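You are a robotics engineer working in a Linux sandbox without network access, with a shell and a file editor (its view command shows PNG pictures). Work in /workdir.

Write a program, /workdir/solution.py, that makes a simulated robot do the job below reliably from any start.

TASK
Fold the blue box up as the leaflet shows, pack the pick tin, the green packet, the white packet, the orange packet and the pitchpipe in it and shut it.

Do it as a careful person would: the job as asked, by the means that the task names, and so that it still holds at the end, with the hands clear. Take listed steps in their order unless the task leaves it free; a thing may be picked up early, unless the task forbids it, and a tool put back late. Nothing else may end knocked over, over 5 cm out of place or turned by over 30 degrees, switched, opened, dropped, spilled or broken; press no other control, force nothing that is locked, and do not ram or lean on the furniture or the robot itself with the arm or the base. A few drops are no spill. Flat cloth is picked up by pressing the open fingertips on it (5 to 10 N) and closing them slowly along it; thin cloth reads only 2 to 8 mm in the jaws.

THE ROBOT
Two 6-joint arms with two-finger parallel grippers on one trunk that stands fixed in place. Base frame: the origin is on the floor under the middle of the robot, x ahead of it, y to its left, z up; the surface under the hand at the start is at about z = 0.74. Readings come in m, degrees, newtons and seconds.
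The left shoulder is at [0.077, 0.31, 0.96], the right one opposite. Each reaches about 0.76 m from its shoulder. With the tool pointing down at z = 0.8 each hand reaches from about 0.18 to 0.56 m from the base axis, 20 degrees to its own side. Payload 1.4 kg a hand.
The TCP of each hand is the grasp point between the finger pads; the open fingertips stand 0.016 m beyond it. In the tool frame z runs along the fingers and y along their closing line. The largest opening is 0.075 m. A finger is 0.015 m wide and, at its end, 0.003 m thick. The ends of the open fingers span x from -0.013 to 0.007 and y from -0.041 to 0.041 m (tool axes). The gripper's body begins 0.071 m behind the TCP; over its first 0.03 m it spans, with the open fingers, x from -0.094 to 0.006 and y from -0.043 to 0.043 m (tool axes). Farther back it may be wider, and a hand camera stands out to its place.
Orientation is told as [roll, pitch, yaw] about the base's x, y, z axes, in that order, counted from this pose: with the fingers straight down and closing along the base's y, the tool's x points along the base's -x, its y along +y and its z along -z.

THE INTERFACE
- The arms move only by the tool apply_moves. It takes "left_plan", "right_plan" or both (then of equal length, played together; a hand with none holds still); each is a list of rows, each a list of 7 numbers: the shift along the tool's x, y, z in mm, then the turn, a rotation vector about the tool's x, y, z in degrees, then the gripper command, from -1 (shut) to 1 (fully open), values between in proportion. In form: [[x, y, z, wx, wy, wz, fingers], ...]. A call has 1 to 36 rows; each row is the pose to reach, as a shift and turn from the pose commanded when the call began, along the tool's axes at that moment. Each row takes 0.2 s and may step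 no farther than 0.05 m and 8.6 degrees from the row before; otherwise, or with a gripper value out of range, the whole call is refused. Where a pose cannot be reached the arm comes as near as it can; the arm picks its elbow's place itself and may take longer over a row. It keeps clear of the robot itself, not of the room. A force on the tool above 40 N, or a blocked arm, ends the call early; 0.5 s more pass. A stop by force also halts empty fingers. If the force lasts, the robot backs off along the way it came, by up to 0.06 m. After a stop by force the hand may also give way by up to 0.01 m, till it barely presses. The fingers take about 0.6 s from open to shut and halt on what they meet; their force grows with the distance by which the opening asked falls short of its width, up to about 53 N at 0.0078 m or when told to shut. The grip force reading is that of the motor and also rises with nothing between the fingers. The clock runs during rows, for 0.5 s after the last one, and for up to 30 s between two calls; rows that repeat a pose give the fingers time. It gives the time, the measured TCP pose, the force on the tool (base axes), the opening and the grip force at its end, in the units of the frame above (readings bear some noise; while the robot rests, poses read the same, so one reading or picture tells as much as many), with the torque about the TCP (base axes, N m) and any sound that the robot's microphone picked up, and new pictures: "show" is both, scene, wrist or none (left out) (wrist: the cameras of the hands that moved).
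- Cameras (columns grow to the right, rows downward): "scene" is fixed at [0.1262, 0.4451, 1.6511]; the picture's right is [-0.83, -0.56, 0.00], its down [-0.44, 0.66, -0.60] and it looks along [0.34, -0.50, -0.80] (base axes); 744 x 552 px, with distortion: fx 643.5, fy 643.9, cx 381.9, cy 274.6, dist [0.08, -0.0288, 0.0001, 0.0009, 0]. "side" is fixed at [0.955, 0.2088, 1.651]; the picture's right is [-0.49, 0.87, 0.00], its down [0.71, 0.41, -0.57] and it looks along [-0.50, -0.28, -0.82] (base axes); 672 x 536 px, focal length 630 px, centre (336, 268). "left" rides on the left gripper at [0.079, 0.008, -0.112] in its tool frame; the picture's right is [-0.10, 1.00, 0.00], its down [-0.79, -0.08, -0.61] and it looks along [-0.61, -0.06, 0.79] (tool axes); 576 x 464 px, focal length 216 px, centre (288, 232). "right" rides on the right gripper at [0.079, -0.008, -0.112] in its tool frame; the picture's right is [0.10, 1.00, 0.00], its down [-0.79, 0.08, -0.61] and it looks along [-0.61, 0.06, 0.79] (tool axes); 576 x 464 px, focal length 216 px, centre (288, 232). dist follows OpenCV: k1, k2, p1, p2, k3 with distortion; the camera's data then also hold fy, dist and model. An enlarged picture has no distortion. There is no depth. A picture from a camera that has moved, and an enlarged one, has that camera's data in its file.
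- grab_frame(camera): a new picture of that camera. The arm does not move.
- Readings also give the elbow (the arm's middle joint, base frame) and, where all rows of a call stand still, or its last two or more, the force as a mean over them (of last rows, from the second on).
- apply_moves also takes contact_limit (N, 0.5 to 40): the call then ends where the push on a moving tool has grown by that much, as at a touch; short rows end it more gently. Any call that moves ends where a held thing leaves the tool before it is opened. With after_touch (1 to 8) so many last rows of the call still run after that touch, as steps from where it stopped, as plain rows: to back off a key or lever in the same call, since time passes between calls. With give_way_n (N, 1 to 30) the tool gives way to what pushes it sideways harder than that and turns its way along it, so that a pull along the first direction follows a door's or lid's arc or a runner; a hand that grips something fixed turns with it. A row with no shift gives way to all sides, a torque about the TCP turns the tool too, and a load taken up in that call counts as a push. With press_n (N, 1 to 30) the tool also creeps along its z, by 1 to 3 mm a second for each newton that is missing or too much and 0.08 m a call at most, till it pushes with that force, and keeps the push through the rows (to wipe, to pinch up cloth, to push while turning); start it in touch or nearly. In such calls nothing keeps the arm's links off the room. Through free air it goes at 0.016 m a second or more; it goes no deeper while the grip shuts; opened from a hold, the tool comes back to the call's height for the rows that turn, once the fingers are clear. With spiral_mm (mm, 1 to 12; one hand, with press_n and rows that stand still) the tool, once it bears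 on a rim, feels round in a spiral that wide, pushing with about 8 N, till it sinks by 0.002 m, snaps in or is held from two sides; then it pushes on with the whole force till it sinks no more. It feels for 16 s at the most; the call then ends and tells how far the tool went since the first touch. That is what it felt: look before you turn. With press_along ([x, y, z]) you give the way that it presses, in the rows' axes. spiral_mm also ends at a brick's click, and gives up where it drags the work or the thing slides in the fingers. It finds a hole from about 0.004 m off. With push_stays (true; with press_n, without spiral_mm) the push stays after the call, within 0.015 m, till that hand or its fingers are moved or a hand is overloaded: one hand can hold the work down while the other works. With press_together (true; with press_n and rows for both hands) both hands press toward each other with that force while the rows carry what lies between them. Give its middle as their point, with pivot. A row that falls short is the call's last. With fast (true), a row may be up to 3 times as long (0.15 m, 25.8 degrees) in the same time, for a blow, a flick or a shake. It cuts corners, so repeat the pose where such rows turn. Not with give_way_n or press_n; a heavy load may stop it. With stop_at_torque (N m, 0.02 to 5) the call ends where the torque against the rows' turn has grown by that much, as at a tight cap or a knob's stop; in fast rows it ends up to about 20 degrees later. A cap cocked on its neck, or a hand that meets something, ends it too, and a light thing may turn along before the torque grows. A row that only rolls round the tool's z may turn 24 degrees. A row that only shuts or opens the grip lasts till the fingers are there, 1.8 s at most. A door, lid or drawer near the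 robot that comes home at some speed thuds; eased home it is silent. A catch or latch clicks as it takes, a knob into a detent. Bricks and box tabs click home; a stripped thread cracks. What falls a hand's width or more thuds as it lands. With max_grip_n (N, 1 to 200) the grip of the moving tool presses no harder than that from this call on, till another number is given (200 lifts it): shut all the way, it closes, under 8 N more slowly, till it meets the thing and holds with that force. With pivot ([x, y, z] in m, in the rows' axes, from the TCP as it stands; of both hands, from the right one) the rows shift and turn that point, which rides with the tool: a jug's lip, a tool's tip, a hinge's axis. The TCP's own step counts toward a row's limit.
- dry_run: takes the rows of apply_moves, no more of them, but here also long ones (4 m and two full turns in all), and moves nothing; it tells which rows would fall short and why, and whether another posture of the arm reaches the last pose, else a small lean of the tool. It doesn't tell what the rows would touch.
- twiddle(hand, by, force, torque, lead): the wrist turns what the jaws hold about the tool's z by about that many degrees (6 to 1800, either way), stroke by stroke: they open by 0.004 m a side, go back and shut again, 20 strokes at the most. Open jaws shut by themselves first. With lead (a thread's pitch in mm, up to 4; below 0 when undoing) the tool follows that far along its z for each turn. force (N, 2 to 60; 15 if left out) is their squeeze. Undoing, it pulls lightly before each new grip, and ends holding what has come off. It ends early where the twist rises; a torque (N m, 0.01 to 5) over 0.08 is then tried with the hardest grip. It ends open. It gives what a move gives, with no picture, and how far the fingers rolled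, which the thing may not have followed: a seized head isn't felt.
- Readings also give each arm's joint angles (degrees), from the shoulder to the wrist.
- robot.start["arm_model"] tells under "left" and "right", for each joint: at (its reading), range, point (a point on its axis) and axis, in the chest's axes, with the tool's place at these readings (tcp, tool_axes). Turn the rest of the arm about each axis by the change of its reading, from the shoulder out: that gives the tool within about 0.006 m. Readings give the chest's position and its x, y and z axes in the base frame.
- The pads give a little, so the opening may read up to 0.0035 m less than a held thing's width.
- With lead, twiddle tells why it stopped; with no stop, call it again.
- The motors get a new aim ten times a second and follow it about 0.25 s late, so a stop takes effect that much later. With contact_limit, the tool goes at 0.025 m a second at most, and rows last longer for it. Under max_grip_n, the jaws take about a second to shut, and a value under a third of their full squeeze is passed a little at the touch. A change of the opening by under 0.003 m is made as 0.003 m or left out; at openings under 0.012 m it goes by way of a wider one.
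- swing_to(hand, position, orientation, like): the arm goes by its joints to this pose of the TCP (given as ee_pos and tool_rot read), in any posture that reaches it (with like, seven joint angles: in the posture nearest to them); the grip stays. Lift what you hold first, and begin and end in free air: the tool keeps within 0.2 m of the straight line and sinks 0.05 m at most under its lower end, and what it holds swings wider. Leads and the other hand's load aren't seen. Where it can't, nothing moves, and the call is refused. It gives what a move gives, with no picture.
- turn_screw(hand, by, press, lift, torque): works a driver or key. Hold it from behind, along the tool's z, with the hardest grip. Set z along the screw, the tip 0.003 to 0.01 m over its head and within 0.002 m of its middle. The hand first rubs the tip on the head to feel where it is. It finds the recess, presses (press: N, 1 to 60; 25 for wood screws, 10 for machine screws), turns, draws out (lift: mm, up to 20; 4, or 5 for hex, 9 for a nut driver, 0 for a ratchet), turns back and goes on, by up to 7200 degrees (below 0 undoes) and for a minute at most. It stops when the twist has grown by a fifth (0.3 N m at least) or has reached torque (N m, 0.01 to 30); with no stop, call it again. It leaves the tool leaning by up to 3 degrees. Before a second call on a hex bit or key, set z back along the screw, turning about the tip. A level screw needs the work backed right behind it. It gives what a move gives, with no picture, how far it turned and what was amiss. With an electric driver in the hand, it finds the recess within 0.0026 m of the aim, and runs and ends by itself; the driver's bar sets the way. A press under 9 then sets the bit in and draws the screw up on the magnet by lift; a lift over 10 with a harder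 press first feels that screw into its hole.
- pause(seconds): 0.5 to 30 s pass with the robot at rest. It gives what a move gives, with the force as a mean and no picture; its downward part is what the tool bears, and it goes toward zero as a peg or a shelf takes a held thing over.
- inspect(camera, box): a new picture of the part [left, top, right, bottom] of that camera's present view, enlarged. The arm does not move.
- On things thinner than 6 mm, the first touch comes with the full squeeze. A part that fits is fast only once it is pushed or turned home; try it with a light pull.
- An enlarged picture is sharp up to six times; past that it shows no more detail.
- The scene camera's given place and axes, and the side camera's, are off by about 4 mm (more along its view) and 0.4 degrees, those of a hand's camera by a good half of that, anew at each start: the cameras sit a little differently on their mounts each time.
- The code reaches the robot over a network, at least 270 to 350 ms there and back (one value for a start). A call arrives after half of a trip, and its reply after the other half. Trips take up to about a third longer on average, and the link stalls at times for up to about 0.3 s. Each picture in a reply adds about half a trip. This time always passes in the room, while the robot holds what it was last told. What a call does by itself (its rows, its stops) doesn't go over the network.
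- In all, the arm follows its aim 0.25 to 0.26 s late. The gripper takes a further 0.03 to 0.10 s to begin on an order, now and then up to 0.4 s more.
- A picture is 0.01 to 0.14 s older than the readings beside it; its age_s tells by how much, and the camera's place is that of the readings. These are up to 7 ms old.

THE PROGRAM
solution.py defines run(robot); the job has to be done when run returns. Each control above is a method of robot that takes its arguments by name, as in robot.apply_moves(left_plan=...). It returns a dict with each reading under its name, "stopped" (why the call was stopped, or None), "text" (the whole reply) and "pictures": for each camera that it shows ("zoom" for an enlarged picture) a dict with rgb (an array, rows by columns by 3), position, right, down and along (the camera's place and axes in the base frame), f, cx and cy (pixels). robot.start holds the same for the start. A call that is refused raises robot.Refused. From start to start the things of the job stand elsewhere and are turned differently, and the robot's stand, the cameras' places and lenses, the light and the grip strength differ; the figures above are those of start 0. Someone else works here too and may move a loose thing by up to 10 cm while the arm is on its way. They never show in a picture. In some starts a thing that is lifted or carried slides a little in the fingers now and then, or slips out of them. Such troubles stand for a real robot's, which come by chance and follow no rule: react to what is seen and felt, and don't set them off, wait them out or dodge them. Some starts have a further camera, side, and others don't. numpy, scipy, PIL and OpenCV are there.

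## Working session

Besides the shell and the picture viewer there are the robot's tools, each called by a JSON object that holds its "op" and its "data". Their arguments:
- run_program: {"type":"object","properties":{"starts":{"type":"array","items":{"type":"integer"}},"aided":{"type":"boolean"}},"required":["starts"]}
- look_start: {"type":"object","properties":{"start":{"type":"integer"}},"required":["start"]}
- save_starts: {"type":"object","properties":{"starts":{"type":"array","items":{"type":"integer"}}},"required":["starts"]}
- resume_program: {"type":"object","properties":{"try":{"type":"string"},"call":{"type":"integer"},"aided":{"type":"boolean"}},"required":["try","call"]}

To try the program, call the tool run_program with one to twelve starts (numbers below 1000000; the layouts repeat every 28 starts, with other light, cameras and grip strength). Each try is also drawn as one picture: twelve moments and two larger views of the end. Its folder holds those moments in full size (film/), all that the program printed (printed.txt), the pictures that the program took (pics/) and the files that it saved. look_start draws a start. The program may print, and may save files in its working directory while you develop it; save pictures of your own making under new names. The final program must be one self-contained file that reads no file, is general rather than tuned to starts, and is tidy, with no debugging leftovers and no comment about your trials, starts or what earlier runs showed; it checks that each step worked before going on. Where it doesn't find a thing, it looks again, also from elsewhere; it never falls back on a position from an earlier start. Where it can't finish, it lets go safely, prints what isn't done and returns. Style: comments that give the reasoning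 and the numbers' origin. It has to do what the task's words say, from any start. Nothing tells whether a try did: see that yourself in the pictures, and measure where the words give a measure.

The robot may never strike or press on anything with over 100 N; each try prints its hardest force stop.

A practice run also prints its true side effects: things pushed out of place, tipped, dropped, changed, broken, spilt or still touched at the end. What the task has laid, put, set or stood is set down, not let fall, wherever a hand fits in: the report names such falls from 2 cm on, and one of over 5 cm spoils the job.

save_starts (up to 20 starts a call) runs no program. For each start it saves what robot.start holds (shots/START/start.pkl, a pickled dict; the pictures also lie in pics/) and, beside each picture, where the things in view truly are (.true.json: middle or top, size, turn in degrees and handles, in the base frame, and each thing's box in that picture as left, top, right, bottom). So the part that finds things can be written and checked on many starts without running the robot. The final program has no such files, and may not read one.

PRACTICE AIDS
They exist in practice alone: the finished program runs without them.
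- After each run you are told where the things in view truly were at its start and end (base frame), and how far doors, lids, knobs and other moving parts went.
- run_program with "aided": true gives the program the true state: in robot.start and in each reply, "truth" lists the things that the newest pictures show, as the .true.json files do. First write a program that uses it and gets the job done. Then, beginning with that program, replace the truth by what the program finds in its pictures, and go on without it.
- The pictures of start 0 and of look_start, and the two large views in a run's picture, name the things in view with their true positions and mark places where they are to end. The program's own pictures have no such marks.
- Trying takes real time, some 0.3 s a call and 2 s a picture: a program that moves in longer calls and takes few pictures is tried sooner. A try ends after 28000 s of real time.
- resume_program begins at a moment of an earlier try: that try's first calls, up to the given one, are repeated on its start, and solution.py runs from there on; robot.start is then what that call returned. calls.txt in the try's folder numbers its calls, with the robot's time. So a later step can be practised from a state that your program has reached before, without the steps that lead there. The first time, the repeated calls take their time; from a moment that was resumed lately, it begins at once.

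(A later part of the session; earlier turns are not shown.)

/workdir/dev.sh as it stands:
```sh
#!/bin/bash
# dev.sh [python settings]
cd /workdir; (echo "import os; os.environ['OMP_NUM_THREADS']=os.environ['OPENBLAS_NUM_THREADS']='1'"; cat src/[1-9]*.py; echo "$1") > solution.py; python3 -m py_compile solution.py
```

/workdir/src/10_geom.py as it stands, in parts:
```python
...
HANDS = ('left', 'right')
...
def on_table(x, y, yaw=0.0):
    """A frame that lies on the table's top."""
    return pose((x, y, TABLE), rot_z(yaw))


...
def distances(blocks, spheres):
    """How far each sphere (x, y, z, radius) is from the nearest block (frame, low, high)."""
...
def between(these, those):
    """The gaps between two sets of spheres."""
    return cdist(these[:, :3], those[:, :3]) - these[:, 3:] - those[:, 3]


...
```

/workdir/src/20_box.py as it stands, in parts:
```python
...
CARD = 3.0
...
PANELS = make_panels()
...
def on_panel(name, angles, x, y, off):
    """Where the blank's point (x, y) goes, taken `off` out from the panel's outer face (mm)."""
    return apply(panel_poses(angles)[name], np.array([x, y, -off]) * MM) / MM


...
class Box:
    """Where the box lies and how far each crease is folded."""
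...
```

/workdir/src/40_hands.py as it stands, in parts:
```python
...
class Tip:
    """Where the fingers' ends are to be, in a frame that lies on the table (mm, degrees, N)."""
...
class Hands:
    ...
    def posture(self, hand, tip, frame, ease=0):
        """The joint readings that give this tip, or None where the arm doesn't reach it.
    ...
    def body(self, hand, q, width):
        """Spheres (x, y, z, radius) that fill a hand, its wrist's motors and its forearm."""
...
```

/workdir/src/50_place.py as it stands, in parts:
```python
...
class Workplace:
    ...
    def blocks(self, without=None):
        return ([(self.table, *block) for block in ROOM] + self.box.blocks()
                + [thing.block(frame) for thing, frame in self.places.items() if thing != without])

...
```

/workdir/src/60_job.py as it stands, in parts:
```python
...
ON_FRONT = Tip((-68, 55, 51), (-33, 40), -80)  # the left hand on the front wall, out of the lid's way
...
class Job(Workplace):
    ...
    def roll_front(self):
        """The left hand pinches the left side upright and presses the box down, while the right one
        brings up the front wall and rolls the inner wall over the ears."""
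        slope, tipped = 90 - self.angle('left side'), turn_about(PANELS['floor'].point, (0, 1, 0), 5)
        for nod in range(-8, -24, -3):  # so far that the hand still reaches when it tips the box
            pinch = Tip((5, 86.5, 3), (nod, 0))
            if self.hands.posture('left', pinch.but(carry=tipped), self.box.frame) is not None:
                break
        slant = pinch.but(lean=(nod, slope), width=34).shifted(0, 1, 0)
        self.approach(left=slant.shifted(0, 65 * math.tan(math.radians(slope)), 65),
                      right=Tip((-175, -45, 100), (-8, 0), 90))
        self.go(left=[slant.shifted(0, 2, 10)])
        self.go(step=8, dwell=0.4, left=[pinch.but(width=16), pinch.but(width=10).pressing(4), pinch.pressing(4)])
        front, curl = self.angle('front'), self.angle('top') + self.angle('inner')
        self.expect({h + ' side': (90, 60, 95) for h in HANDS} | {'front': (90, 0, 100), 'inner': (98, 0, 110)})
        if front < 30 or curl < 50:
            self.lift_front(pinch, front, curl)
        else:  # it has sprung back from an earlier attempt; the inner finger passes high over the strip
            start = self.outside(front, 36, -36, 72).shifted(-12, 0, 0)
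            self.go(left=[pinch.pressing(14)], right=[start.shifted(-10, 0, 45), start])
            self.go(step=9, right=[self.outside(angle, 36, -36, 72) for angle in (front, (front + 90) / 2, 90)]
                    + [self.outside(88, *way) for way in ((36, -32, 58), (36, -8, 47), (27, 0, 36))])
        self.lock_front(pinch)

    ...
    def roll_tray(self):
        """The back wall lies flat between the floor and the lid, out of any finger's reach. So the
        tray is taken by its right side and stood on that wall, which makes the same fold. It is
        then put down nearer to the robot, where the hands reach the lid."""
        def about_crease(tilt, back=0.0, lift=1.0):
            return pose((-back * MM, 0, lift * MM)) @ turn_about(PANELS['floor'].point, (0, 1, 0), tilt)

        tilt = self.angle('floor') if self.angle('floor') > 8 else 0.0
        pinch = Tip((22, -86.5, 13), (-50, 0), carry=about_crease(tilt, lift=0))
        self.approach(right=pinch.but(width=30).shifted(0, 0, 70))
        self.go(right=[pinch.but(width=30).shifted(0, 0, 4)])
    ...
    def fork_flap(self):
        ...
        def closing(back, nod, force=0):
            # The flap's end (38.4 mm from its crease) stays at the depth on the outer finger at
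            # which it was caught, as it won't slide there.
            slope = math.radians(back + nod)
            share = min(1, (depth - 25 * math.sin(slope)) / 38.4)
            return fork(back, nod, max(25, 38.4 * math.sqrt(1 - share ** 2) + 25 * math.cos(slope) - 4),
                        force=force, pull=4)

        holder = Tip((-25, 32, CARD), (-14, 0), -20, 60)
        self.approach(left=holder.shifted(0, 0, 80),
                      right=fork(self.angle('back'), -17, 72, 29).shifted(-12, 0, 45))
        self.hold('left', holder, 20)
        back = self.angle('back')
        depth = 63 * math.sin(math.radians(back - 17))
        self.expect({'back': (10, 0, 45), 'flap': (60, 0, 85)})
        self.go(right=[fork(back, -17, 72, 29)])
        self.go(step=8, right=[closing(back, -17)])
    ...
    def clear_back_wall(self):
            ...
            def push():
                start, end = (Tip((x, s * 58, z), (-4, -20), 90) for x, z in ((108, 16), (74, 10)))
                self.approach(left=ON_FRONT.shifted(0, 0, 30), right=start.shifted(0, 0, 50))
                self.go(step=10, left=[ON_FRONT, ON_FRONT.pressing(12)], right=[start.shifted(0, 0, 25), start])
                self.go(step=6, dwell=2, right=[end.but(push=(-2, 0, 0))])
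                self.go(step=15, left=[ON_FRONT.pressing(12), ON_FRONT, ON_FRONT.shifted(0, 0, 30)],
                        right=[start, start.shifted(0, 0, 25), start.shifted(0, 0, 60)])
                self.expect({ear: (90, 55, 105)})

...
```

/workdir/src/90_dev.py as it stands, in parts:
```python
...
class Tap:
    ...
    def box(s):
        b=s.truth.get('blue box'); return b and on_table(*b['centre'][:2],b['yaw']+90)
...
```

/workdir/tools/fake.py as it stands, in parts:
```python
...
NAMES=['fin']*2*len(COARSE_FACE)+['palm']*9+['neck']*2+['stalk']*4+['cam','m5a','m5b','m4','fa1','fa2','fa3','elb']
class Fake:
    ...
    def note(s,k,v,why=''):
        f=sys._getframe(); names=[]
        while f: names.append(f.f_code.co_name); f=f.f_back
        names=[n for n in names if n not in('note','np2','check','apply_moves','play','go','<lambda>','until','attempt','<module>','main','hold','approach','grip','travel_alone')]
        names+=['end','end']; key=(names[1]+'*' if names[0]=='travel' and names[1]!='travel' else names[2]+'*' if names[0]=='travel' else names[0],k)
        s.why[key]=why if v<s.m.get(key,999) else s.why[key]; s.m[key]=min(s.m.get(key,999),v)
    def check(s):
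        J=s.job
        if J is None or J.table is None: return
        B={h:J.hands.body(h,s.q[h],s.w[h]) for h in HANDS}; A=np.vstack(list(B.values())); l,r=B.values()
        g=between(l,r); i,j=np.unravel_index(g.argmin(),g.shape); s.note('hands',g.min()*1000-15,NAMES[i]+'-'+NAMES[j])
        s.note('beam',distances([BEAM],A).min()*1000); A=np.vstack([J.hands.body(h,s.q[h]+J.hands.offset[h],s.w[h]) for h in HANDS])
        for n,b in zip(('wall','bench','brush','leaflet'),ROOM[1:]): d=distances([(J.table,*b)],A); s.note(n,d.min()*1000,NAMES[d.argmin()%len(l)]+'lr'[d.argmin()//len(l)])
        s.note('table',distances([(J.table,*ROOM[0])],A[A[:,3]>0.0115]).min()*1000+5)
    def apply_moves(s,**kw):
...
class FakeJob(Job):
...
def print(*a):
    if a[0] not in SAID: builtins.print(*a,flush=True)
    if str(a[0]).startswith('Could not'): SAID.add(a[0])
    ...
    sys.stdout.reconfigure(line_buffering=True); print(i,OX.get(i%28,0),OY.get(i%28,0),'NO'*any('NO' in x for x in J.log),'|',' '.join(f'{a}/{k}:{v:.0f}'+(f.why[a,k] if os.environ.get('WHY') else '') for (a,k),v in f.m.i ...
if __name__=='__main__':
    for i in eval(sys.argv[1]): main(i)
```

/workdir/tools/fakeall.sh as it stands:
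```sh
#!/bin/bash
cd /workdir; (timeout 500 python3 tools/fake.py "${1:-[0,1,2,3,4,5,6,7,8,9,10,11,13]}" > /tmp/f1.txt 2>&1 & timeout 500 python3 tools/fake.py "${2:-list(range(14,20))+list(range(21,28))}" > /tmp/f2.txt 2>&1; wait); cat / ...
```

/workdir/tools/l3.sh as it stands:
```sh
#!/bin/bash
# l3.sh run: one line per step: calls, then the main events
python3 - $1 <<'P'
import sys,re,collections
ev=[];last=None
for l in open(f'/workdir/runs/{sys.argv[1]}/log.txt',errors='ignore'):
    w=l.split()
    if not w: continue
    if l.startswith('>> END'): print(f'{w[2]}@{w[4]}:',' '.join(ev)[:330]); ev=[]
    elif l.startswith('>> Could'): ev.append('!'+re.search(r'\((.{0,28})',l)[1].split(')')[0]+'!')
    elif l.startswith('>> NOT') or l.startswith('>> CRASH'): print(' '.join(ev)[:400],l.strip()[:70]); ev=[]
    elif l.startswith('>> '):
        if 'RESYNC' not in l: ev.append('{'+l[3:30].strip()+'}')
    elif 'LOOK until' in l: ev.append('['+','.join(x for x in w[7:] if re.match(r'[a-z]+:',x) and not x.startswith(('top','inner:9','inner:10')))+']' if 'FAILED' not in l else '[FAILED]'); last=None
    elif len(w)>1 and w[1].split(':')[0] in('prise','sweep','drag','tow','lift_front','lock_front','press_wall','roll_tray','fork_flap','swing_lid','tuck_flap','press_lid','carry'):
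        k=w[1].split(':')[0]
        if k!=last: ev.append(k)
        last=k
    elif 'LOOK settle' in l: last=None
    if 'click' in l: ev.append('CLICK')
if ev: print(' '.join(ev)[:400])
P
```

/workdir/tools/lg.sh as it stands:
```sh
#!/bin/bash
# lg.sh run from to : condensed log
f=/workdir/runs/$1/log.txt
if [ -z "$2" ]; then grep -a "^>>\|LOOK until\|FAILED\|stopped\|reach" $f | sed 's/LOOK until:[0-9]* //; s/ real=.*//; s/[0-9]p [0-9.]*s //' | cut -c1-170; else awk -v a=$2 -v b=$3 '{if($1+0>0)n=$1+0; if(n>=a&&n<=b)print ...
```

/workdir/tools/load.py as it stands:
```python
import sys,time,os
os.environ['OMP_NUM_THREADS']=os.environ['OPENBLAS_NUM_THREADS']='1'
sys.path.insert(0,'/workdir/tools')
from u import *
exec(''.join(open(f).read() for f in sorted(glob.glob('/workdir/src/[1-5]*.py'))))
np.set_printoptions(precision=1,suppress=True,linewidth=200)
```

```bash
cd /workdir && tools/lg.sh 096_start68 450 495 150
```

```text
451 LOOK exp:2232 2p 0.3s 330/309 e(25,8)1.0 s(-3,-1)-1 lbe:74(71) rbe:92(92)
452 push:2021 r(114,63,118)w0F(5,4,1) box(25,8,1)1/0 
453 push:2021 l(-68,56,82)w0F(0,0,3) r(107,57,65)w0F(4,3,-1) box(25,8,1)1/0 
456 LOOK push:2021 3p 0.3s 601/530 e(25,7)0.9 s(-3,-1)-1 inner:96(89)
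457 push:2022 l(-68,55,52)w0F(1,0,5) r(108,58,18)w0F(-2,-1,2) box(25,7,1)1/0 
458 push:2023 l(-68,55,52)w0F(-1,1,6) r(72,59,9)w0F(4,2,0) box(25,7,1)1/0 lbe:111 
459 push:2024 l(-68,55,80)w0F(1,0,-4) r(108,58,74)w0F(-1,0,-2) box(24,7,1)1/0 lbe:90 
462 LOOK until:1174 3p 0.3s 620/555 e(24,7)0.7 s(-4,-1)-1 lbe:90(90)
463 swing_lid:2047 l(-68,54,81)w0F(0,0,-2) r(285,-34,98)w0F(-5,-2,0) box(24,7,1)1/0 
466 LOOK swing_lid:2047 3p 0.3s 696/637 e(24,7)0.7 s(-4,-1)-1
467 swing_lid:2048 l(-68,55,52)w0F(2,-1,4) r(289,-33,48)w0F(2,1,0) box(24,7,1)1/0 
468 swing_lid:2051 l(-68,55,52)w0F(1,0,5) box(24,7,1)1/0 flap:72 lid:51 
469 swing_lid:2052 l(-77,124,76)w0F(2,-2,-2) box(23,8,1)1/0 
470 swing_lid:2053 l(-77,124,76)w0F(3,-2,-2) r(-57,-33,116)w0F(-1,0,3) box(23,8,1)1/0 flap:70 lid:59 
473 LOOK swing_lid:2054 3p 1.6s 496/396 e(24,7)0.8 s(-5,1)-1 inner:96(89) back:91(10) lid:58(59) flap:38(70)
474 tuck_flap:2076 l(99,7,75)w55F(-1,0,2) r(-56,-34,115)w0F(0,-1,2) box(25,7,1)1/0 flap:66 back:89 lid:60 
475 tuck_flap:2077 l(93,-24,35)w55F(-6,4,1) box(25,7,1)1/0 
476 tuck_flap:2078 l(83,-22,12)w54F(-3,5,19) r(-56,-34,115)w0F(0,0,2) box(24,7,1)1/0 back:90 flap:57 
477 tuck_flap:2079 l(83,-22,12)w54F(-2,5,19) r(-49,-25,118)w29F(-2,-3,1) box(25,7,1)1/0 flap:60 
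478 tuck_flap:2080 l(83,-22,12)w54F(-2,5,19) r(-39,-29,91)w30F(-6,0,3) box(26,5,1)3/0 flap:113 lid:70 
481 LOOK tuck_flap:2083 3p 0.5s 304/282 e(25,7)1.3 s(-4,-1)1 front:84(91) lid:70(70) flap:118(113)
482 tuck_flap:2086 l(84,-21,16)w54F(-2,4,19) r(-39,-25,71)w29F(-2,0,3) box(25,7,1)1/0 flap:129 lid:74 
483 tuck_flap:2087 l(84,-21,16)w54F(-2,4,20) r(-50,-20,59)w32F(0,0,-3) box(23,9,1)0/0 flap:106 lid:82 
484 tuck_flap:2088 l(100,128,89)w49F(2,-1,-2) box(23,9,1)0/0 
485 tuck_flap:2090 l(100,128,89)w49F(3,-1,-1) r(-53,-19,63)w35F(-2,-1,1) box(23,9,1)0/0 flap:94 lid:84 
486 press_lid:2095 l(100,128,89)w49F(2,-2,-1) r(-57,-20,52)w35F(-1,-3,19) box(23,9,1)0/0 flap:90 lid:90 
487 press_lid:2096 l(100,128,90)w49F(1,0,-1) box(23,9,1)0/0 back:87 rbe:90 
490 LOOK until:1174 3p 1.5s 369/349 e(24,6)0.7 s(-4,2)0 inner:96(89) back:87(87) lid:91(90) flap:70(90)
>> END exp call 490 t=960 real=113 cpu=5
```

```bash
cd /workdir && python3 - <<'EOF'
import sys; sys.path.insert(0,'tools'); from sub import sub
sub('60_job.py',[
("((108, 16), (74, 10))","((108, 16), (80, 10))"),
("holder = Tip((-25, 32, CARD), (-14, 0), -20, 60)","holder = Tip((-12, 28, CARD), (-14, 14), -45, 56)"),
])
s=open('tools/fake.py').read()
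s=s.replace("        s.note('table',","        if sys._getframe(4).f_code.co_name=='hold' or sys._getframe(5).f_code.co_name=='hold': d=distances([b for n,b in zip(PANELS,J.box.blocks()) if n!='floor'],A[:len(l)]); s.note('boxwall',d.min()*1000,NAMES[d.argmin()])\n        s.note('table',") if 'boxwall' not in s else s
open('tools/fake.py','w').write(s)
EOF
cat > /tmp/t.py <<'EOF'
import sys
exec(open('/workdir/tools/fake.py').read().replace("if __name__=='__main__':","if 0:"))
f=Fake(0); J=FakeJob(f); H=J.hands
J.box=Box(on_table(.36,-.1,-5),{'left side':90,'right side':90,'front':90,'top':90,'inner':90,'back':35,**{f'{h} {e} ear':90 for h in HANDS for e in('front','back')}})
for t in (Tip((-25, 20, CARD), (-14, 0), -20, 60),Tip((-12, 28, CARD), (-14, 14), -45, 56)):
    B=H.body('left',H.posture('left',t,J.box.frame),t.width)
    builtins.print({n:round(distances([b],B).min()*1000) for n,b in zip(PANELS,J.box.blocks())})
EOF
python3 /tmp/t.py; sed -i '/boxwall/d' tools/fake.py;  WHY=1 tools/fakeall.sh '[29,82,54,110,30]' '[57,91,119,111,51]' | cut -c1-330
```

```text
{'floor': -2, 'front': 4, 'top': -1, 'inner': -1, 'back': 69, 'lid': 83, 'flap': 168, 'left side': 19, 'left front ear': 29, 'left back ear': 38, 'left wing': 96, 'right side': 42, 'right front ear': 7, 'right back ear': 57, 'right wing': 111}
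{'floor': -2, 'front': 5, 'top': 1, 'inner': 1, 'back': 53, 'lid': 75, 'flap': 159, 'left side': 5, 'left front ear': 6, 'left back ear': 29, 'left wing': 92, 'right side': 58, 'right front ear': 33, 'right back ear': 64, 'right wing': 129}
29 -0.05 -0.05  | fork_flap/hands:4m5b-m4
82 0.05 -0.05  | fork_flap/hands:-6m5b-m4
54 0.05 -0.05  | fork_flap/hands:5m5b-m4
110 0.05 -0.05  | 
30 0.05 -0.05  | carry/brush:-3m5ar
57 -0.05 -0.05  | tuck_flap/hands:2cam-fin
91 0 -0.1  | sweep/brush:-0m4l
119 0 -0.1  | sweep/brush:-0m4l
111 -0.05 -0.1  | 
51 0.05 0  | 
```

```bash
cd /workdir && cat > /tmp/t.py <<'EOF'
import sys
exec(open('/workdir/tools/fake.py').read().replace("if __name__=='__main__':","if 0:"))
f=Fake(0); J=FakeJob(f); H=J.hands
A={'left side':90,'right side':90,'front':90,'top':90,'inner':90,'back':35,**{f'{h} {e} ear':90 for h in HANDS for e in('front','back')}}
def fork(back,nod,width,inward,y,tilt): return Tip(on_panel('lid', {'back': back}, 251.5 - inward, y, -CARD), (nod, tilt), 90, width, 1)
for y,tilt in ((-35,-8),(-50,-8),(-50,-14)):
  for t in (Tip((-25, 20, CARD), (-14, 0), -20, 60),Tip((-22, 32, CARD), (-14, 5), -20, 60),Tip((-22, 32, CARD), (-6, 2), -20, 60),Tip((-12, 28, CARD), (-14, 14), -45, 56),Tip((-22,36,CARD),(-14,0),0,60),Tip((-25,20,CARD),(-14,25),-20,0),Tip((-22,42,CARD),(-10,0),0,50),ON_FRONT):
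    o=[]
    for fr in (on_table(.37,-.11,-5),on_table(.35,-.135,-5),on_table(.35,-.085,-5)):
        J.box=Box(fr,A); ql=H.posture('left',t,fr,12); B=H.body('left',ql,t.width); g=9
        for a in ((35,-17,72,29),(20,-24,50,25),(10,-34,8,8),(22,-25,50,15)):
            r=fork(*a,y,tilt); g=min(g,between(B,H.body('right',H.posture('right',r,fr,12),r.width)).min())
        o.append(round(g*1000))
    builtins.print(y,tilt,t.place,t.lean,t.yaw,o,min(round(distances([b],B).min()*1000) for b in J.box.blocks()[1:]))
EOF
python3 /tmp/t.py
```

```text
-35 -8 (-25, 20, 3.0) (-14, 0) -20 [24, 27, 25] -1
-35 -8 (-22, 32, 3.0) (-14, 5) -20 [17, 19, 19] 3
-35 -8 (-22, 32, 3.0) (-6, 2) -20 [0, 1, 1] 7
-35 -8 (-12, 28, 3.0) (-14, 14) -45 [18, 19, 20] 1
-35 -8 (-22, 36, 3.0) (-14, 0) 0 [17, 19, 19] 4
-35 -8 (-25, 20, 3.0) (-14, 25) -20 [44, 43, 47] 7
-35 -8 (-22, 42, 3.0) (-10, 0) 0 [9, 10, 11] 3
-35 -8 (-68, 55, 51) (-33, 40) -80 [168, 167, 176] -2
-50 -8 (-25, 20, 3.0) (-14, 0) -20 [22, 25, 24] -1
-50 -8 (-22, 32, 3.0) (-14, 5) -20 [20, 21, 22] 3
-50 -8 (-22, 32, 3.0) (-6, 2) -20 [2, 3, 4] 7
-50 -8 (-12, 28, 3.0) (-14, 14) -45 [23, 23, 25] 1
-50 -8 (-22, 36, 3.0) (-14, 0) 0 [20, 21, 22] 4
-50 -8 (-25, 20, 3.0) (-14, 25) -20 [53, 52, 56] 7
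-50 -8 (-22, 42, 3.0) (-10, 0) 0 [14, 14, 16] 3
-50 -8 (-68, 55, 51) (-33, 40) -80 [176, 175, 182] -2
-50 -14 (-25, 20, 3.0) (-14, 0) -20 [21, 23, 22] -1
-50 -14 (-22, 32, 3.0) (-14, 5) -20 [25, 25, 27] 3
-50 -14 (-22, 32, 3.0) (-6, 2) -20 [7, 6, 9] 7
-50 -14 (-12, 28, 3.0) (-14, 14) -45 [29, 29, 32] 1
-50 -14 (-22, 36, 3.0) (-14, 0) 0 [26, 26, 28] 4
-50 -14 (-25, 20, 3.0) (-14, 25) -20 [65, 63, 67] 7
-50 -14 (-22, 42, 3.0) (-10, 0) 0 [21, 21, 24] 3
-50 -14 (-68, 55, 51) (-33, 40) -80 [186, 185, 188] -2
```

```bash
cd /workdir && python3 - <<'EOF'
s=open('/tmp/t.py').read()
import re
s=s.replace("((-35,-8),(-50,-8),(-50,-14))","((-35,-8),(-40,-12))")
a=s.index("for t in (Tip"); b=s.index("):\n    o=[]")
s=s[:a]+"for t in (Tip((-15,25,CARD),(-22,8),-20,60),Tip((-16,25,CARD),(-26,9),-20,60),Tip((-18,25,CARD),(-24,4),-10,60)"+s[b:]
exec(s)
EOF
```

```text
-35 -8 (-15, 25, 3.0) (-22, 8) -20 [34, 37, 37] 0
-35 -8 (-16, 25, 3.0) (-26, 9) -20 [44, 48, 50] -5
-35 -8 (-18, 25, 3.0) (-24, 4) -10 [38, 42, 43] 1
-40 -12 (-15, 25, 3.0) (-22, 8) -20 [37, 38, 39] 0
-40 -12 (-16, 25, 3.0) (-26, 9) -20 [51, 53, 54] -5
-40 -12 (-18, 25, 3.0) (-24, 4) -10 [43, 45, 45] 1
```

```bash
cd /workdir && python3 - <<'EOF'
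import sys; sys.path.insert(0,'tools'); from sub import sub
sub('60_job.py',[
("holder = Tip((-12, 28, CARD), (-14, 14), -45, 56)","holder = Tip((-18, 25, CARD), (-22, 4), -10, 60)"),
])
EOF
WHY=1 tools/fakeall.sh '[29,82,54,110,30,138,166,194,58]' '[57,91,119,111,51,85,113,141,68]' | cut -c1-330; ./dev.sh "STOP=None"; for s in 57 63 71 73 79 82 64; do echo == $s; tools/l3.sh 093_start$s | grep -a "!\|prise.*prise.*prise\|{ref\|lay_out\|tow\|sweep.*sweep.*sweep.*sweep.*sweep" | cut -c1-250; done
```

```text
29 -0.05 -0.05  | 
82 0.05 -0.05  | 
54 0.05 -0.05  | 
110 0.05 -0.05  | 
30 0.05 -0.05  | carry/brush:-3m5ar
138 0.05 -0.05  | 
166 0.05 -0.05  | 
194 0.05 -0.05  | 
58 0.05 -0.05  | carry/brush:-3m5ar
57 -0.05 -0.05  | tuck_flap/hands:2cam-fin
91 0 -0.1  | sweep/brush:-0m4l
119 0 -0.1  | sweep/brush:-0m4l
111 -0.05 -0.1  | 
51 0.05 0  | 
85 -0.05 -0.05  | 
113 -0.05 -0.05  | 
141 -0.05 -0.05  | 
68 0 0 NO | 
== 57
lay_out@105: carry !the left hand does not reach! [] drag drag drag drag []
== 63
lay_out@102: carry drag drag []
== 71
lay_out@73: carry drag drag []
== 73
lay_out@34: 
raise_sides@128: carry prise [ls:20(19)] sweep [ls:83(84),lfe:-13(-13),lbe:-13(-13)] tow prise [rs:-0(0)] prise [rs:14(15)] sweep [rs:84(85),rfe:-15(-15),rbe:-16(-15)]
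== 79
lay_out@59: drag drag []
fold_wings@278: sweep [lw:1(1)] sweep [lw:50(49)] sweep [lw:94(95)] sweep [rw:19(19)] sweep [rw:94(95)]
pack@418: carry {refound 127 pick :(-63,-124} [] carry [] carry [] carry [] carry [] carry [] carry [] carry [] carry []
== 82
lay_out@68: carry drag []
== 64
lay_out@101: carry drag drag []
```

{"op": "run_program", "data": {"starts": [86,97,102,111,96,84,87,89,93,98,103,109], "aided": true}}

```text
start 86: the program ran to its end; ended at 928 s after 434 calls; force stops 1, the hardest at 48 N; side effects: none; picture: runs/097_start86/film.png
truly, at the start (base frame, m): blue box middle [0.457, -0.178, 0.741], turned -120.0 degrees; pick tin middle [0.551, -0.007, 0.748], turned -179.0 degrees; blue box inside top [0.458, -0.179, 0.743], turned -120.0 degrees; green packet middle [0.338, 0.058, 0.749], turned 90.0 degrees; white packet middle [0.659, 0.038, 0.748], turned -165.0 degrees; orange packet middle [0.352, -0.345, 0.75], turned -32.0 degrees; pitchpipe middle [0.517, -0.411, 0.748], turned 57.0 degrees; blue box inner wall middle [0.329, -0.103, 0.741], turned to 0.0 degrees (shut 90.0, open 0.0); blue box left front ear middle [0.429, -0.034, 0.741], turned to -0.0 degrees (shut 90.0, open 0.0); blue box wall top middle [0.352, -0.116, 0.741], turned to -0.0 degrees (shut 90.0, open 0.0); blue box right front ear middle [0.317, -0.224, 0.741], turned to -0.0 degrees (shut 90.0, open 0.0); blue box front wall middle [0.375, -0.13, 0.741], turned to -0.0 degrees (shut 90.0, open 0.0); blue box right side middle [0.401, -0.273, 0.741], turned to 0.0 degrees (shut 90.0, open 0.0); hand brush middle [0.455, 0.335, 0.889], turned -88.0 degrees; blue box right back ear middle [0.483, -0.321, 0.741], turned to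 0.0 degrees (shut 90.0, open 0.0); blue box left side middle [0.513, -0.083, 0.741], turned to 0.0 degrees (shut 90.0, open 0.0)
truly, at the end (base frame, m): blue box middle [0.345, -0.116, 0.741], turned -84.0 degrees; pick tin middle [0.383, -0.076, 0.751], turned 96.0 degrees; blue box inside top [0.347, -0.116, 0.743], turned -84.0 degrees; green packet middle [0.316, -0.072, 0.752], turned 6.0 degrees; white packet middle [0.324, -0.115, 0.751], turned -175.0 degrees; orange packet middle [0.323, -0.166, 0.753], turned 6.0 degrees; pitchpipe middle [0.386, -0.153, 0.751], turned 65.0 degrees; blue box lid flap middle [0.426, -0.108, 0.92], turned to 56.7 degrees (shut 90.0, open 0.0); blue box left lid wing middle [0.419, -0.028, 0.846], turned to 98.0 degrees (shut 90.0, open 0.0); blue box left front ear middle [0.271, -0.066, 0.765], turned to 89.6 degrees (shut 90.0, open 0.0); blue box wall top middle [0.277, -0.123, 0.788], turned to 91.5 degrees (shut 90.0, open 0.0); blue box left side middle [0.336, -0.03, 0.765], turned to 89.3 degrees (shut 90.0, open 0.0); blue box right lid wing middle [0.436, -0.189, 0.846], turned to 90.7 degrees (shut 90.0, open 0.0); blue box front wall middle [0.274, -0.124, 0.765], turned to 89.4 degrees (shut 90.0, open 0.0); blue box inner wall middle [0.281, -0.123, 0.765], turned to 87.6 degrees (shut 90.0, open 0.0); blue box right side middle [0.355, -0.202, 0.765], turned to 89.3 degrees (shut 90.0, open 0.0)
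truly, parts that move: blue box inner wall turns from 90 (shut) to 0 (open) degrees: 0 at the start, 0 to 110.9 on the way, 87.6 at the end; blue box left front ear turns from 90 (shut) to 0 (open) degrees: -0 at the start, -33.6 to 160.3 on the way, 89.6 at the end; blue box wall top turns from 90 (shut) to 0 (open) degrees: -0 at the start, -0 to 96.6 on the way, 91.5 at the end; blue box right front ear turns from 90 (shut) to 0 (open) degrees: -0 at the start, -39 to 158.9 on the way, 89.6 at the end; blue box front wall turns from 90 (shut) to 0 (open) degrees: -0 at the start, -0 to 90.5 on the way, 89.4 at the end; blue box right side turns from 90 (shut) to 0 (open) degrees: 0 at the start, -0.1 to 149.5 on the way, 89.3 at the end; blue box right back ear turns from 90 (shut) to 0 (open) degrees: 0 at the start, -38.9 to 161.8 on the way, 90.7 at the end; blue box left side turns from 90 (shut) to 0 (open) degrees: 0 at the start, -0.1 to 148.2 on the way, 89.3 at the end
NOT DONE shut: the box is not to be seen as it should be

start 97: the program ran to its end; ended at 1125 s after 556 calls; force stops 0; side effects: none; picture: runs/097_start97/film.png
truly, at the start (base frame, m): blue box middle [0.414, -0.221, 0.741], turned -102.0 degrees; pick tin middle [0.296, 0.082, 0.748], turned -151.0 degrees; blue box inside top [0.415, -0.221, 0.743], turned -102.0 degrees; green packet middle [0.434, 0.068, 0.749], turned -38.0 degrees; white packet middle [0.564, 0.088, 0.748], turned -156.0 degrees; orange packet middle [0.305, -0.413, 0.75], turned 160.0 degrees; pitchpipe middle [0.421, -0.441, 0.748], turned 162.0 degrees; hand brush middle [0.405, 0.285, 0.889], turned -88.0 degrees; blue box right side middle [0.391, -0.328, 0.741], turned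 to 0.0 degrees (shut 90.0, open 0.0); blue box right front ear middle [0.296, -0.308, 0.741], turned to -0.0 degrees (shut 90.0, open 0.0); sponge middle [0.402, 0.575, 0.866]; blue box right back ear middle [0.483, -0.348, 0.741], turned to 0.0 degrees (shut 90.0, open 0.0); blue box front wall middle [0.321, -0.201, 0.741], turned to -0.0 degrees (shut 90.0, open 0.0); blue box wall top middle [0.294, -0.195, 0.741], turned to -0.0 degrees (shut 90.0, open 0.0); blue box inner wall middle [0.268, -0.19, 0.741], turned to -0.0 degrees (shut 90.0, open 0.0); blue box back wall middle [0.507, -0.241, 0.741], turned to -0.0 degrees (shut 90.0, open 0.0)
truly, at the end (base frame, m): blue box middle [0.32, -0.135, 0.741], turned -93.0 degrees; pick tin middle [0.359, -0.1, 0.751], turned -93.0 degrees; blue box inside top [0.321, -0.135, 0.743], turned -93.0 degrees; green packet middle [0.302, -0.085, 0.752], turned 177.0 degrees; white packet middle [0.297, -0.131, 0.751], turned 176.0 degrees; orange packet middle [0.294, -0.182, 0.753], turned 176.0 degrees; pitchpipe middle [0.354, -0.177, 0.751], turned 160.0 degrees; blue box left front ear middle [0.254, -0.073, 0.765], turned to 89.6 degrees (shut 90.0, open 0.0); blue box wall top middle [0.251, -0.131, 0.788], turned to 91.8 degrees (shut 90.0, open 0.0); blue box left side middle [0.324, -0.048, 0.765], turned to 89.7 degrees (shut 90.0, open 0.0); blue box front wall middle [0.248, -0.131, 0.765], turned to 89.4 degrees (shut 90.0, open 0.0); blue box inner wall middle [0.255, -0.131, 0.765], turned to 87.4 degrees (shut 90.0, open 0.0); blue box right front ear middle [0.248, -0.188, 0.765], turned to 89.6 degrees (shut 90.0, open 0.0); blue box right side middle [0.315, -0.221, 0.765], turned to 89.8 degrees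 (shut 90.0, open 0.0); blue box left back ear middle [0.391, -0.078, 0.765], turned to 90.0 degrees (shut 90.0, open 0.0); blue box right back ear middle [0.384, -0.198, 0.765], turned to 90.0 degrees (shut 90.0, open 0.0)
truly, parts that move: blue box right side turns from 90 (shut) to 0 (open) degrees: 0 at the start, 0 to 152 on the way, 89.8 at the end; blue box right front ear turns from 90 (shut) to 0 (open) degrees: -0 at the start, -49.1 to 153.2 on the way, 89.6 at the end; blue box right back ear turns from 90 (shut) to 0 (open) degrees: 0 at the start, -49.1 to 158.9 on the way, 90 at the end; blue box front wall turns from 90 (shut) to 0 (open) degrees: -0 at the start, -0 to 90.5 on the way, 89.4 at the end; blue box wall top turns from 90 (shut) to 0 (open) degrees: -0 at the start, -0 to 92.7 on the way, 91.8 at the end; blue box inner wall turns from 90 (shut) to 0 (open) degrees: -0 at the start, -0 to 111.4 on the way, 87.4 at the end; blue box back wall turns from 90 (shut) to 0 (open) degrees: -0 at the start, -0.4 to 85 on the way, -0 at the end; blue box left front ear turns from 90 (shut) to 0 (open) degrees: -0 at the start, -38.5 to 162 on the way, 89.6 at the end
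NOT DONE shut: could not shut the lid

start 102: the program ran to its end; ended at 864 s after 484 calls; force stops 0; side effects: none; picture: runs/097_start102/film.png
truly, at the start (base frame, m): blue box middle [0.426, -0.065, 0.741], turned -126.0 degrees; pick tin middle [0.342, 0.171, 0.748], turned -163.0 degrees; blue box inside top [0.428, -0.066, 0.743], turned -126.0 degrees; green packet middle [0.486, 0.168, 0.749], turned -6.0 degrees; white packet middle [0.607, 0.096, 0.748], turned 68.0 degrees; orange packet middle [0.31, -0.222, 0.75], turned 9.0 degrees; pitchpipe middle [0.471, -0.353, 0.748], turned 143.0 degrees; hand brush middle [0.405, 0.385, 0.889], turned -88.0 degrees; blue box right front ear middle [0.283, -0.098, 0.741], turned to -0.0 degrees (shut 90.0, open 0.0); blue box right side middle [0.362, -0.155, 0.741], turned to 0.0 degrees (shut 90.0, open 0.0); blue box front wall middle [0.349, -0.01, 0.741], turned to -0.0 degrees (shut 90.0, open 0.0); blue box wall top middle [0.327, 0.006, 0.741], turned to -0.0 degrees (shut 90.0, open 0.0); blue box inner wall middle [0.306, 0.021, 0.741], turned to 0.0 degrees (shut 90.0, open 0.0); blue box right back ear middle [0.44, -0.21, 0.741], turned to 0.0 degrees (shut 90.0, open 0.0); blue box back wall middle [0.504, -0.12, 0.741], turned to -0.0 degrees (shut 90.0, open 0.0); sponge middle [0.402, 0.675, 0.866]
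truly, at the end (base frame, m): blue box middle [0.332, -0.096, 0.741], turned -91.0 degrees; blue box inside top [0.333, -0.097, 0.743], turned -91.0 degrees; blue box right lid wing middle [0.334, -0.178, 0.771], turned to 90.7 degrees (shut 90.0, open 0.0); blue box right side middle [0.33, -0.183, 0.765], turned to 89.2 degrees (shut 90.0, open 0.0); blue box wall top middle [0.263, -0.095, 0.789], turned to 90.0 degrees (shut 90.0, open 0.0); blue box lid middle [0.339, -0.097, 0.789], turned to 92.2 degrees (shut 90.0, open 0.0); blue box lid flap middle [0.272, -0.095, 0.771], turned to 87.3 degrees (shut 90.0, open 0.0); blue box front wall middle [0.26, -0.095, 0.765], turned to 89.4 degrees (shut 90.0, open 0.0); blue box back wall middle [0.404, -0.098, 0.765], turned to 87.3 degrees (shut 90.0, open 0.0); blue box left lid wing middle [0.338, -0.016, 0.771], turned to 94.0 degrees (shut 90.0, open 0.0); blue box left side middle [0.334, -0.01, 0.765], turned to 89.2 degrees (shut 90.0, open 0.0); sponge middle [0.402, 0.675, 0.866]; hand brush middle [0.405, 0.385, 0.889], turned -88.0 degrees; sanding block middle [0.485, 0.675, 0.865], turned -84.0 degrees
truly, parts that move: blue box right front ear turns from 90 (shut) to 0 (open) degrees: -0 at the start, -29.1 to 160 on the way, 89.6 at the end; blue box right side turns from 90 (shut) to 0 (open) degrees: 0 at the start, 0 to 147.1 on the way, 89.2 at the end; blue box front wall turns from 90 (shut) to 0 (open) degrees: -0 at the start, -0 to 90.6 on the way, 89.4 at the end; blue box wall top turns from 90 (shut) to 0 (open) degrees: -0 at the start, -0 to 95.2 on the way, 90 at the end; blue box inner wall turns from 90 (shut) to 0 (open) degrees: 0 at the start, 0 to 111.1 on the way, 89.2 at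 the end; blue box right back ear turns from 90 (shut) to 0 (open) degrees: 0 at the start, -29.1 to 159.6 on the way, 90 at the end; blue box back wall turns from 90 (shut) to 0 (open) degrees: -0 at the start, -0.1 to 90.5 on the way, 87.3 at the end; blue box right lid wing turns from 90 (shut) to 0 (open) degrees: 0 at the start, 0 to 158.4 on the way, 90.7 at the end
done

start 111: the program ran to its end; ended at 866 s after 485 calls; force stops 0; side effects: none; picture: runs/097_start111/film.png
truly, at the start (base frame, m): blue box middle [0.339, -0.17, 0.741], turned -110.0 degrees; pick tin middle [0.481, 0.092, 0.748], turned -95.0 degrees; blue box inside top [0.341, -0.17, 0.743], turned -110.0 degrees; green packet middle [0.257, 0.094, 0.749], turned -136.0 degrees; white packet middle [0.392, 0.116, 0.748], turned -97.0 degrees; orange packet middle [0.252, -0.343, 0.75], turned 57.0 degrees; pitchpipe middle [0.489, -0.418, 0.748], turned 145.0 degrees; hand brush middle [0.355, 0.285, 0.889], turned -88.0 degrees; sponge middle [0.352, 0.575, 0.866]; blue box right side middle [0.301, -0.273, 0.741], turned to 0.0 degrees (shut 90.0, open 0.0); sanding block middle [0.435, 0.575, 0.865], turned -84.0 degrees; maple blank middle [0.524, 0.47, 0.862], turned -90.0 degrees; blue box right front ear middle [0.209, -0.239, 0.741], turned to -0.0 degrees (shut 90.0, open 0.0); blue box right back ear middle [0.389, -0.306, 0.741], turned to 0.0 degrees (shut 90.0, open 0.0); blue box front wall middle [0.25, -0.137, 0.741], turned to -0.0 degrees (shut 90.0, open 0.0); blue box back wall middle [0.428, -0.203, 0.741], turned to -0.0 degrees (shut 90.0, open 0.0)
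truly, at the end (base frame, m): blue box inside top [0.347, -0.142, 0.743], turned -93.0 degrees; sponge middle [0.352, 0.575, 0.866]; blue box right lid wing middle [0.345, -0.223, 0.771], turned to 92.4 degrees (shut 90.0, open 0.0); blue box right side middle [0.341, -0.228, 0.765], turned to 89.4 degrees (shut 90.0, open 0.0); blue box wall top middle [0.277, -0.138, 0.788], turned to 91.5 degrees (shut 90.0, open 0.0); blue box lid middle [0.352, -0.142, 0.789], turned to 92.3 degrees (shut 90.0, open 0.0); blue box lid flap middle [0.285, -0.139, 0.77], turned to 87.2 degrees (shut 90.0, open 0.0); blue box front wall middle [0.274, -0.138, 0.765], turned to 89.4 degrees (shut 90.0, open 0.0); sanding block middle [0.435, 0.575, 0.865], turned -84.0 degrees; blue box back wall middle [0.418, -0.146, 0.765], turned to 87.4 degrees (shut 90.0, open 0.0); hand brush middle [0.355, 0.285, 0.889], turned -88.0 degrees; blue box left lid wing middle [0.354, -0.063, 0.771], turned to 97.9 degrees (shut 90.0, open 0.0); blue box left side middle [0.35, -0.055, 0.765], turned to 89.3 degrees (shut 90.0, open 0.0); maple blank middle [0.524, 0.47, 0.862], turned -90.0 degrees
truly, parts that move: blue box right side turns from 90 (shut) to 0 (open) degrees: 0 at the start, -0.1 to 147.1 on the way, 89.4 at the end; blue box right front ear turns from 90 (shut) to 0 (open) degrees: -0 at the start, -28.8 to 157.5 on the way, 89.6 at the end; blue box right back ear turns from 90 (shut) to 0 (open) degrees: 0 at the start, -28.8 to 163.6 on the way, 90.2 at the end; blue box front wall turns from 90 (shut) to 0 (open) degrees: -0 at the start, -0 to 90.5 on the way, 89.4 at the end; blue box back wall turns from 90 (shut) to 0 (open) degrees: -0 at the start, -0.1 to 90.5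 on the way, 87.4 at the end; blue box wall top turns from 90 (shut) to 0 (open) degrees: -0 at the start, -0 to 93.2 on the way, 91.5 at the end; blue box inner wall turns from 90 (shut) to 0 (open) degrees: -0 at the start, -0 to 110.7 on the way, 87.7 at the end; blue box left front ear turns from 90 (shut) to 0 (open) degrees: -0 at the start, -31.6 to 157.9 on the way, 89.6 at the end
done

start 96: the program ran to its end; ended at 951 s after 490 calls; force stops 0; side effects: none; picture: runs/097_start96/film.png
truly, at the start (base frame, m): blue box middle [0.497, -0.065, 0.741], turned 103.0 degrees; pick tin middle [0.325, 0.131, 0.748], turned -163.0 degrees; blue box inside top [0.495, -0.065, 0.743], turned 103.0 degrees; green packet middle [0.389, 0.194, 0.749], turned 178.0 degrees; white packet middle [0.561, 0.166, 0.748], turned 45.0 degrees; orange packet middle [0.541, -0.273, 0.75], turned 169.0 degrees; pitchpipe middle [0.301, -0.283, 0.748], turned -106.0 degrees; blue box left lid wing middle [0.336, -0.204, 0.741], turned to 0.0 degrees (shut 90.0, open 0.0); blue box left back ear middle [0.429, -0.193, 0.741], turned to 0.0 degrees (shut 90.0, open 0.0); blue box lid middle [0.316, -0.106, 0.741], turned to 0.0 degrees (shut 90.0, open 0.0); hand brush middle [0.405, 0.385, 0.889], turned -88.0 degrees; blue box back wall middle [0.404, -0.086, 0.741], turned to -0.0 degrees (shut 90.0, open 0.0); blue box lid flap middle [0.233, -0.125, 0.741], turned to -0.0 degrees (shut 90.0, open 0.0); blue box right back ear middle [0.38, 0.021, 0.741], turned to 0.0 degrees (shut 90.0, open 0.0); blue box right lid wing middle [0.291, -0.009, 0.741], turned to 0.0 degrees (shut 90.0, open 0.0); blue box left side middle [0.522, -0.172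, 0.741], turned to 0.0 degrees (shut 90.0, open 0.0)
truly, at the end (base frame, m): blue box middle [0.351, -0.079, 0.741], turned -96.0 degrees; pick tin middle [0.385, -0.049, 0.751], turned 84.0 degrees; blue box inside top [0.353, -0.08, 0.743], turned -96.0 degrees; green packet middle [0.333, -0.027, 0.752], turned 175.0 degrees; white packet middle [0.327, -0.075, 0.751], turned -6.0 degrees; orange packet middle [0.322, -0.125, 0.753], turned 172.0 degrees; pitchpipe middle [0.381, -0.123, 0.751], turned -112.0 degrees; blue box right lid wing middle [0.347, -0.16, 0.771], turned to 95.9 degrees (shut 90.0, open 0.0); blue box right side middle [0.342, -0.166, 0.765], turned to 89.2 degrees (shut 90.0, open 0.0); blue box right front ear middle [0.277, -0.13, 0.765], turned to 89.6 degrees (shut 90.0, open 0.0); blue box wall top middle [0.283, -0.072, 0.789], turned to 90.6 degrees (shut 90.0, open 0.0); blue box lid middle [0.358, -0.08, 0.789], turned to 92.3 degrees (shut 90.0, open 0.0); blue box right back ear middle [0.413, -0.147, 0.765], turned to 89.4 degrees (shut 90.0, open 0.0); blue box lid flap middle [0.291, -0.073, 0.77], turned to 87.3 degrees (shut 90.0, open 0.0); blue box inner wall middle [0.287, -0.073, 0.765], turned to 88.6 degrees (shut 90.0, open 0.0); blue box front wall middle [0.28, -0.072, 0.765], turned to 89.4 degrees (shut 90.0, open 0.0)
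truly, parts that move: blue box left lid wing turns from 90 (shut) to 0 (open) degrees: 0 at the start, 0 to 161.3 on the way, 91.4 at the end; blue box left back ear turns from 90 (shut) to 0 (open) degrees: 0 at the start, -40.1 to 158.9 on the way, 89.4 at the end; blue box lid turns from 90 (shut) to 0 (open) degrees: 0 at the start, -0.8 to 92.3 on the way, 92.3 at the end; blue box back wall turns from 90 (shut) to 0 (open) degrees: -0 at the start, -0.1 to 90.5 on the way, 87.3 at the end; blue box lid flap turns from 90 (shut) to 0 (open) degrees: -0 at the start, -0 to 130.6 on the way, 87.3 at the end; blue box right back ear turns from 90 (shut) to 0 (open) degrees: 0 at the start, -28.1 to 160 on the way, 89.4 at the end; blue box right lid wing turns from 90 (shut) to 0 (open) degrees: 0 at the start, 0 to 169.1 on the way, 95.9 at the end; blue box left side turns from 90 (shut) to 0 (open) degrees: 0 at the start, -0.1 to 149.9 on the way, 89.2 at the end
done

start 84: the program ran to its end; ended at 808 s after 395 calls; force stops 0; side effects: none; picture: runs/097_start84/film.png
truly, at the start (base frame, m): blue box middle [0.43, -0.06, 0.741], turned -85.0 degrees; pick tin middle [0.619, 0.153, 0.748], turned -83.0 degrees; blue box inside top [0.432, -0.06, 0.743], turned -85.0 degrees; green packet middle [0.54, 0.152, 0.749], turned 97.0 degrees; white packet middle [0.37, 0.199, 0.748], turned 78.0 degrees; orange packet middle [0.446, -0.323, 0.75], turned 163.0 degrees; pitchpipe middle [0.589, -0.294, 0.748], turned -115.0 degrees; hand brush middle [0.405, 0.385, 0.889], turned -88.0 degrees; sponge middle [0.402, 0.675, 0.866]; blue box right front ear middle [0.344, -0.178, 0.741], turned to -0.0 degrees (shut 90.0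, open 0.0); blue box right side middle [0.441, -0.17, 0.741], turned to 0.0 degrees (shut 90.0, open 0.0); blue box front wall middle [0.336, -0.069, 0.741], turned to -0.0 degrees (shut 90.0, open 0.0); blue box wall top middle [0.309, -0.071, 0.741], turned to -0.0 degrees (shut 90.0, open 0.0); sanding block middle [0.485, 0.675, 0.865], turned -84.0 degrees; blue box inner wall middle [0.282, -0.074, 0.741], turned to 0.0 degrees (shut 90.0, open 0.0); maple blank middle [0.574, 0.57, 0.862], turned -90.0 degrees
truly, at the end (base frame, m): blue box middle [0.333, -0.095, 0.741], turned -92.0 degrees; pick tin middle [0.371, -0.059, 0.751], turned -93.0 degrees; blue box inside top [0.335, -0.095, 0.743], turned -92.0 degrees; green packet middle [0.314, -0.045, 0.752], turned 178.0 degrees; white packet middle [0.312, -0.09, 0.751], turned -2.0 degrees; orange packet middle [0.306, -0.142, 0.753], turned 177.0 degrees; blue box right lid wing middle [0.334, -0.175, 0.77], turned to 94.4 degrees (shut 90.0, open 0.0); blue box right side middle [0.33, -0.181, 0.765], turned to 89.2 degrees (shut 90.0, open 0.0); blue box right front ear middle [0.262, -0.149, 0.765], turned to 89.6 degrees (shut 90.0, open 0.0); blue box wall top middle [0.265, -0.092, 0.789], turned to 90.0 degrees (shut 90.0, open 0.0); blue box lid middle [0.34, -0.095, 0.788], turned to 92.9 degrees (shut 90.0, open 0.0); blue box lid flap middle [0.273, -0.092, 0.769], turned to 86.7 degrees (shut 90.0, open 0.0); blue box inner wall middle [0.269, -0.092, 0.765], turned to 89.1 degrees (shut 90.0, open 0.0); blue box front wall middle [0.261, -0.092, 0.765], turned to 89.4 degrees (shut 90.0, open 0.0); blue box right back ear middle [0.399, -0.158, 0.765], turned to 89.5 degrees (shut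 90.0, open 0.0); blue box back wall middle [0.406, -0.098, 0.765], turned to 87.4 degrees (shut 90.0, open 0.0)
truly, parts that move: blue box right front ear turns from 90 (shut) to 0 (open) degrees: -0 at the start, -31.9 to 156.3 on the way, 89.6 at the end; blue box right side turns from 90 (shut) to 0 (open) degrees: 0 at the start, 0 to 147.8 on the way, 89.2 at the end; blue box front wall turns from 90 (shut) to 0 (open) degrees: -0 at the start, -0 to 90.5 on the way, 89.4 at the end; blue box wall top turns from 90 (shut) to 0 (open) degrees: -0 at the start, -0 to 95.4 on the way, 90 at the end; blue box inner wall turns from 90 (shut) to 0 (open) degrees: 0 at the start, 0 to 111 on the way, 89.1 at the end; blue box right back ear turns from 90 (shut) to 0 (open) degrees: 0 at the start, -31.8 to 162.7 on the way, 89.5 at the end; blue box left front ear turns from 90 (shut) to 0 (open) degrees: -0 at the start, -30.3 to 159.2 on the way, 89.6 at the end; blue box left side turns from 90 (shut) to 0 (open) degrees: 0 at the start, 0 to 147.4 on the way, 89.2 at the end
done

start 87: the program ran to its end; ended at 839 s after 424 calls; force stops 0; side effects: none; picture: runs/097_start87/film.png
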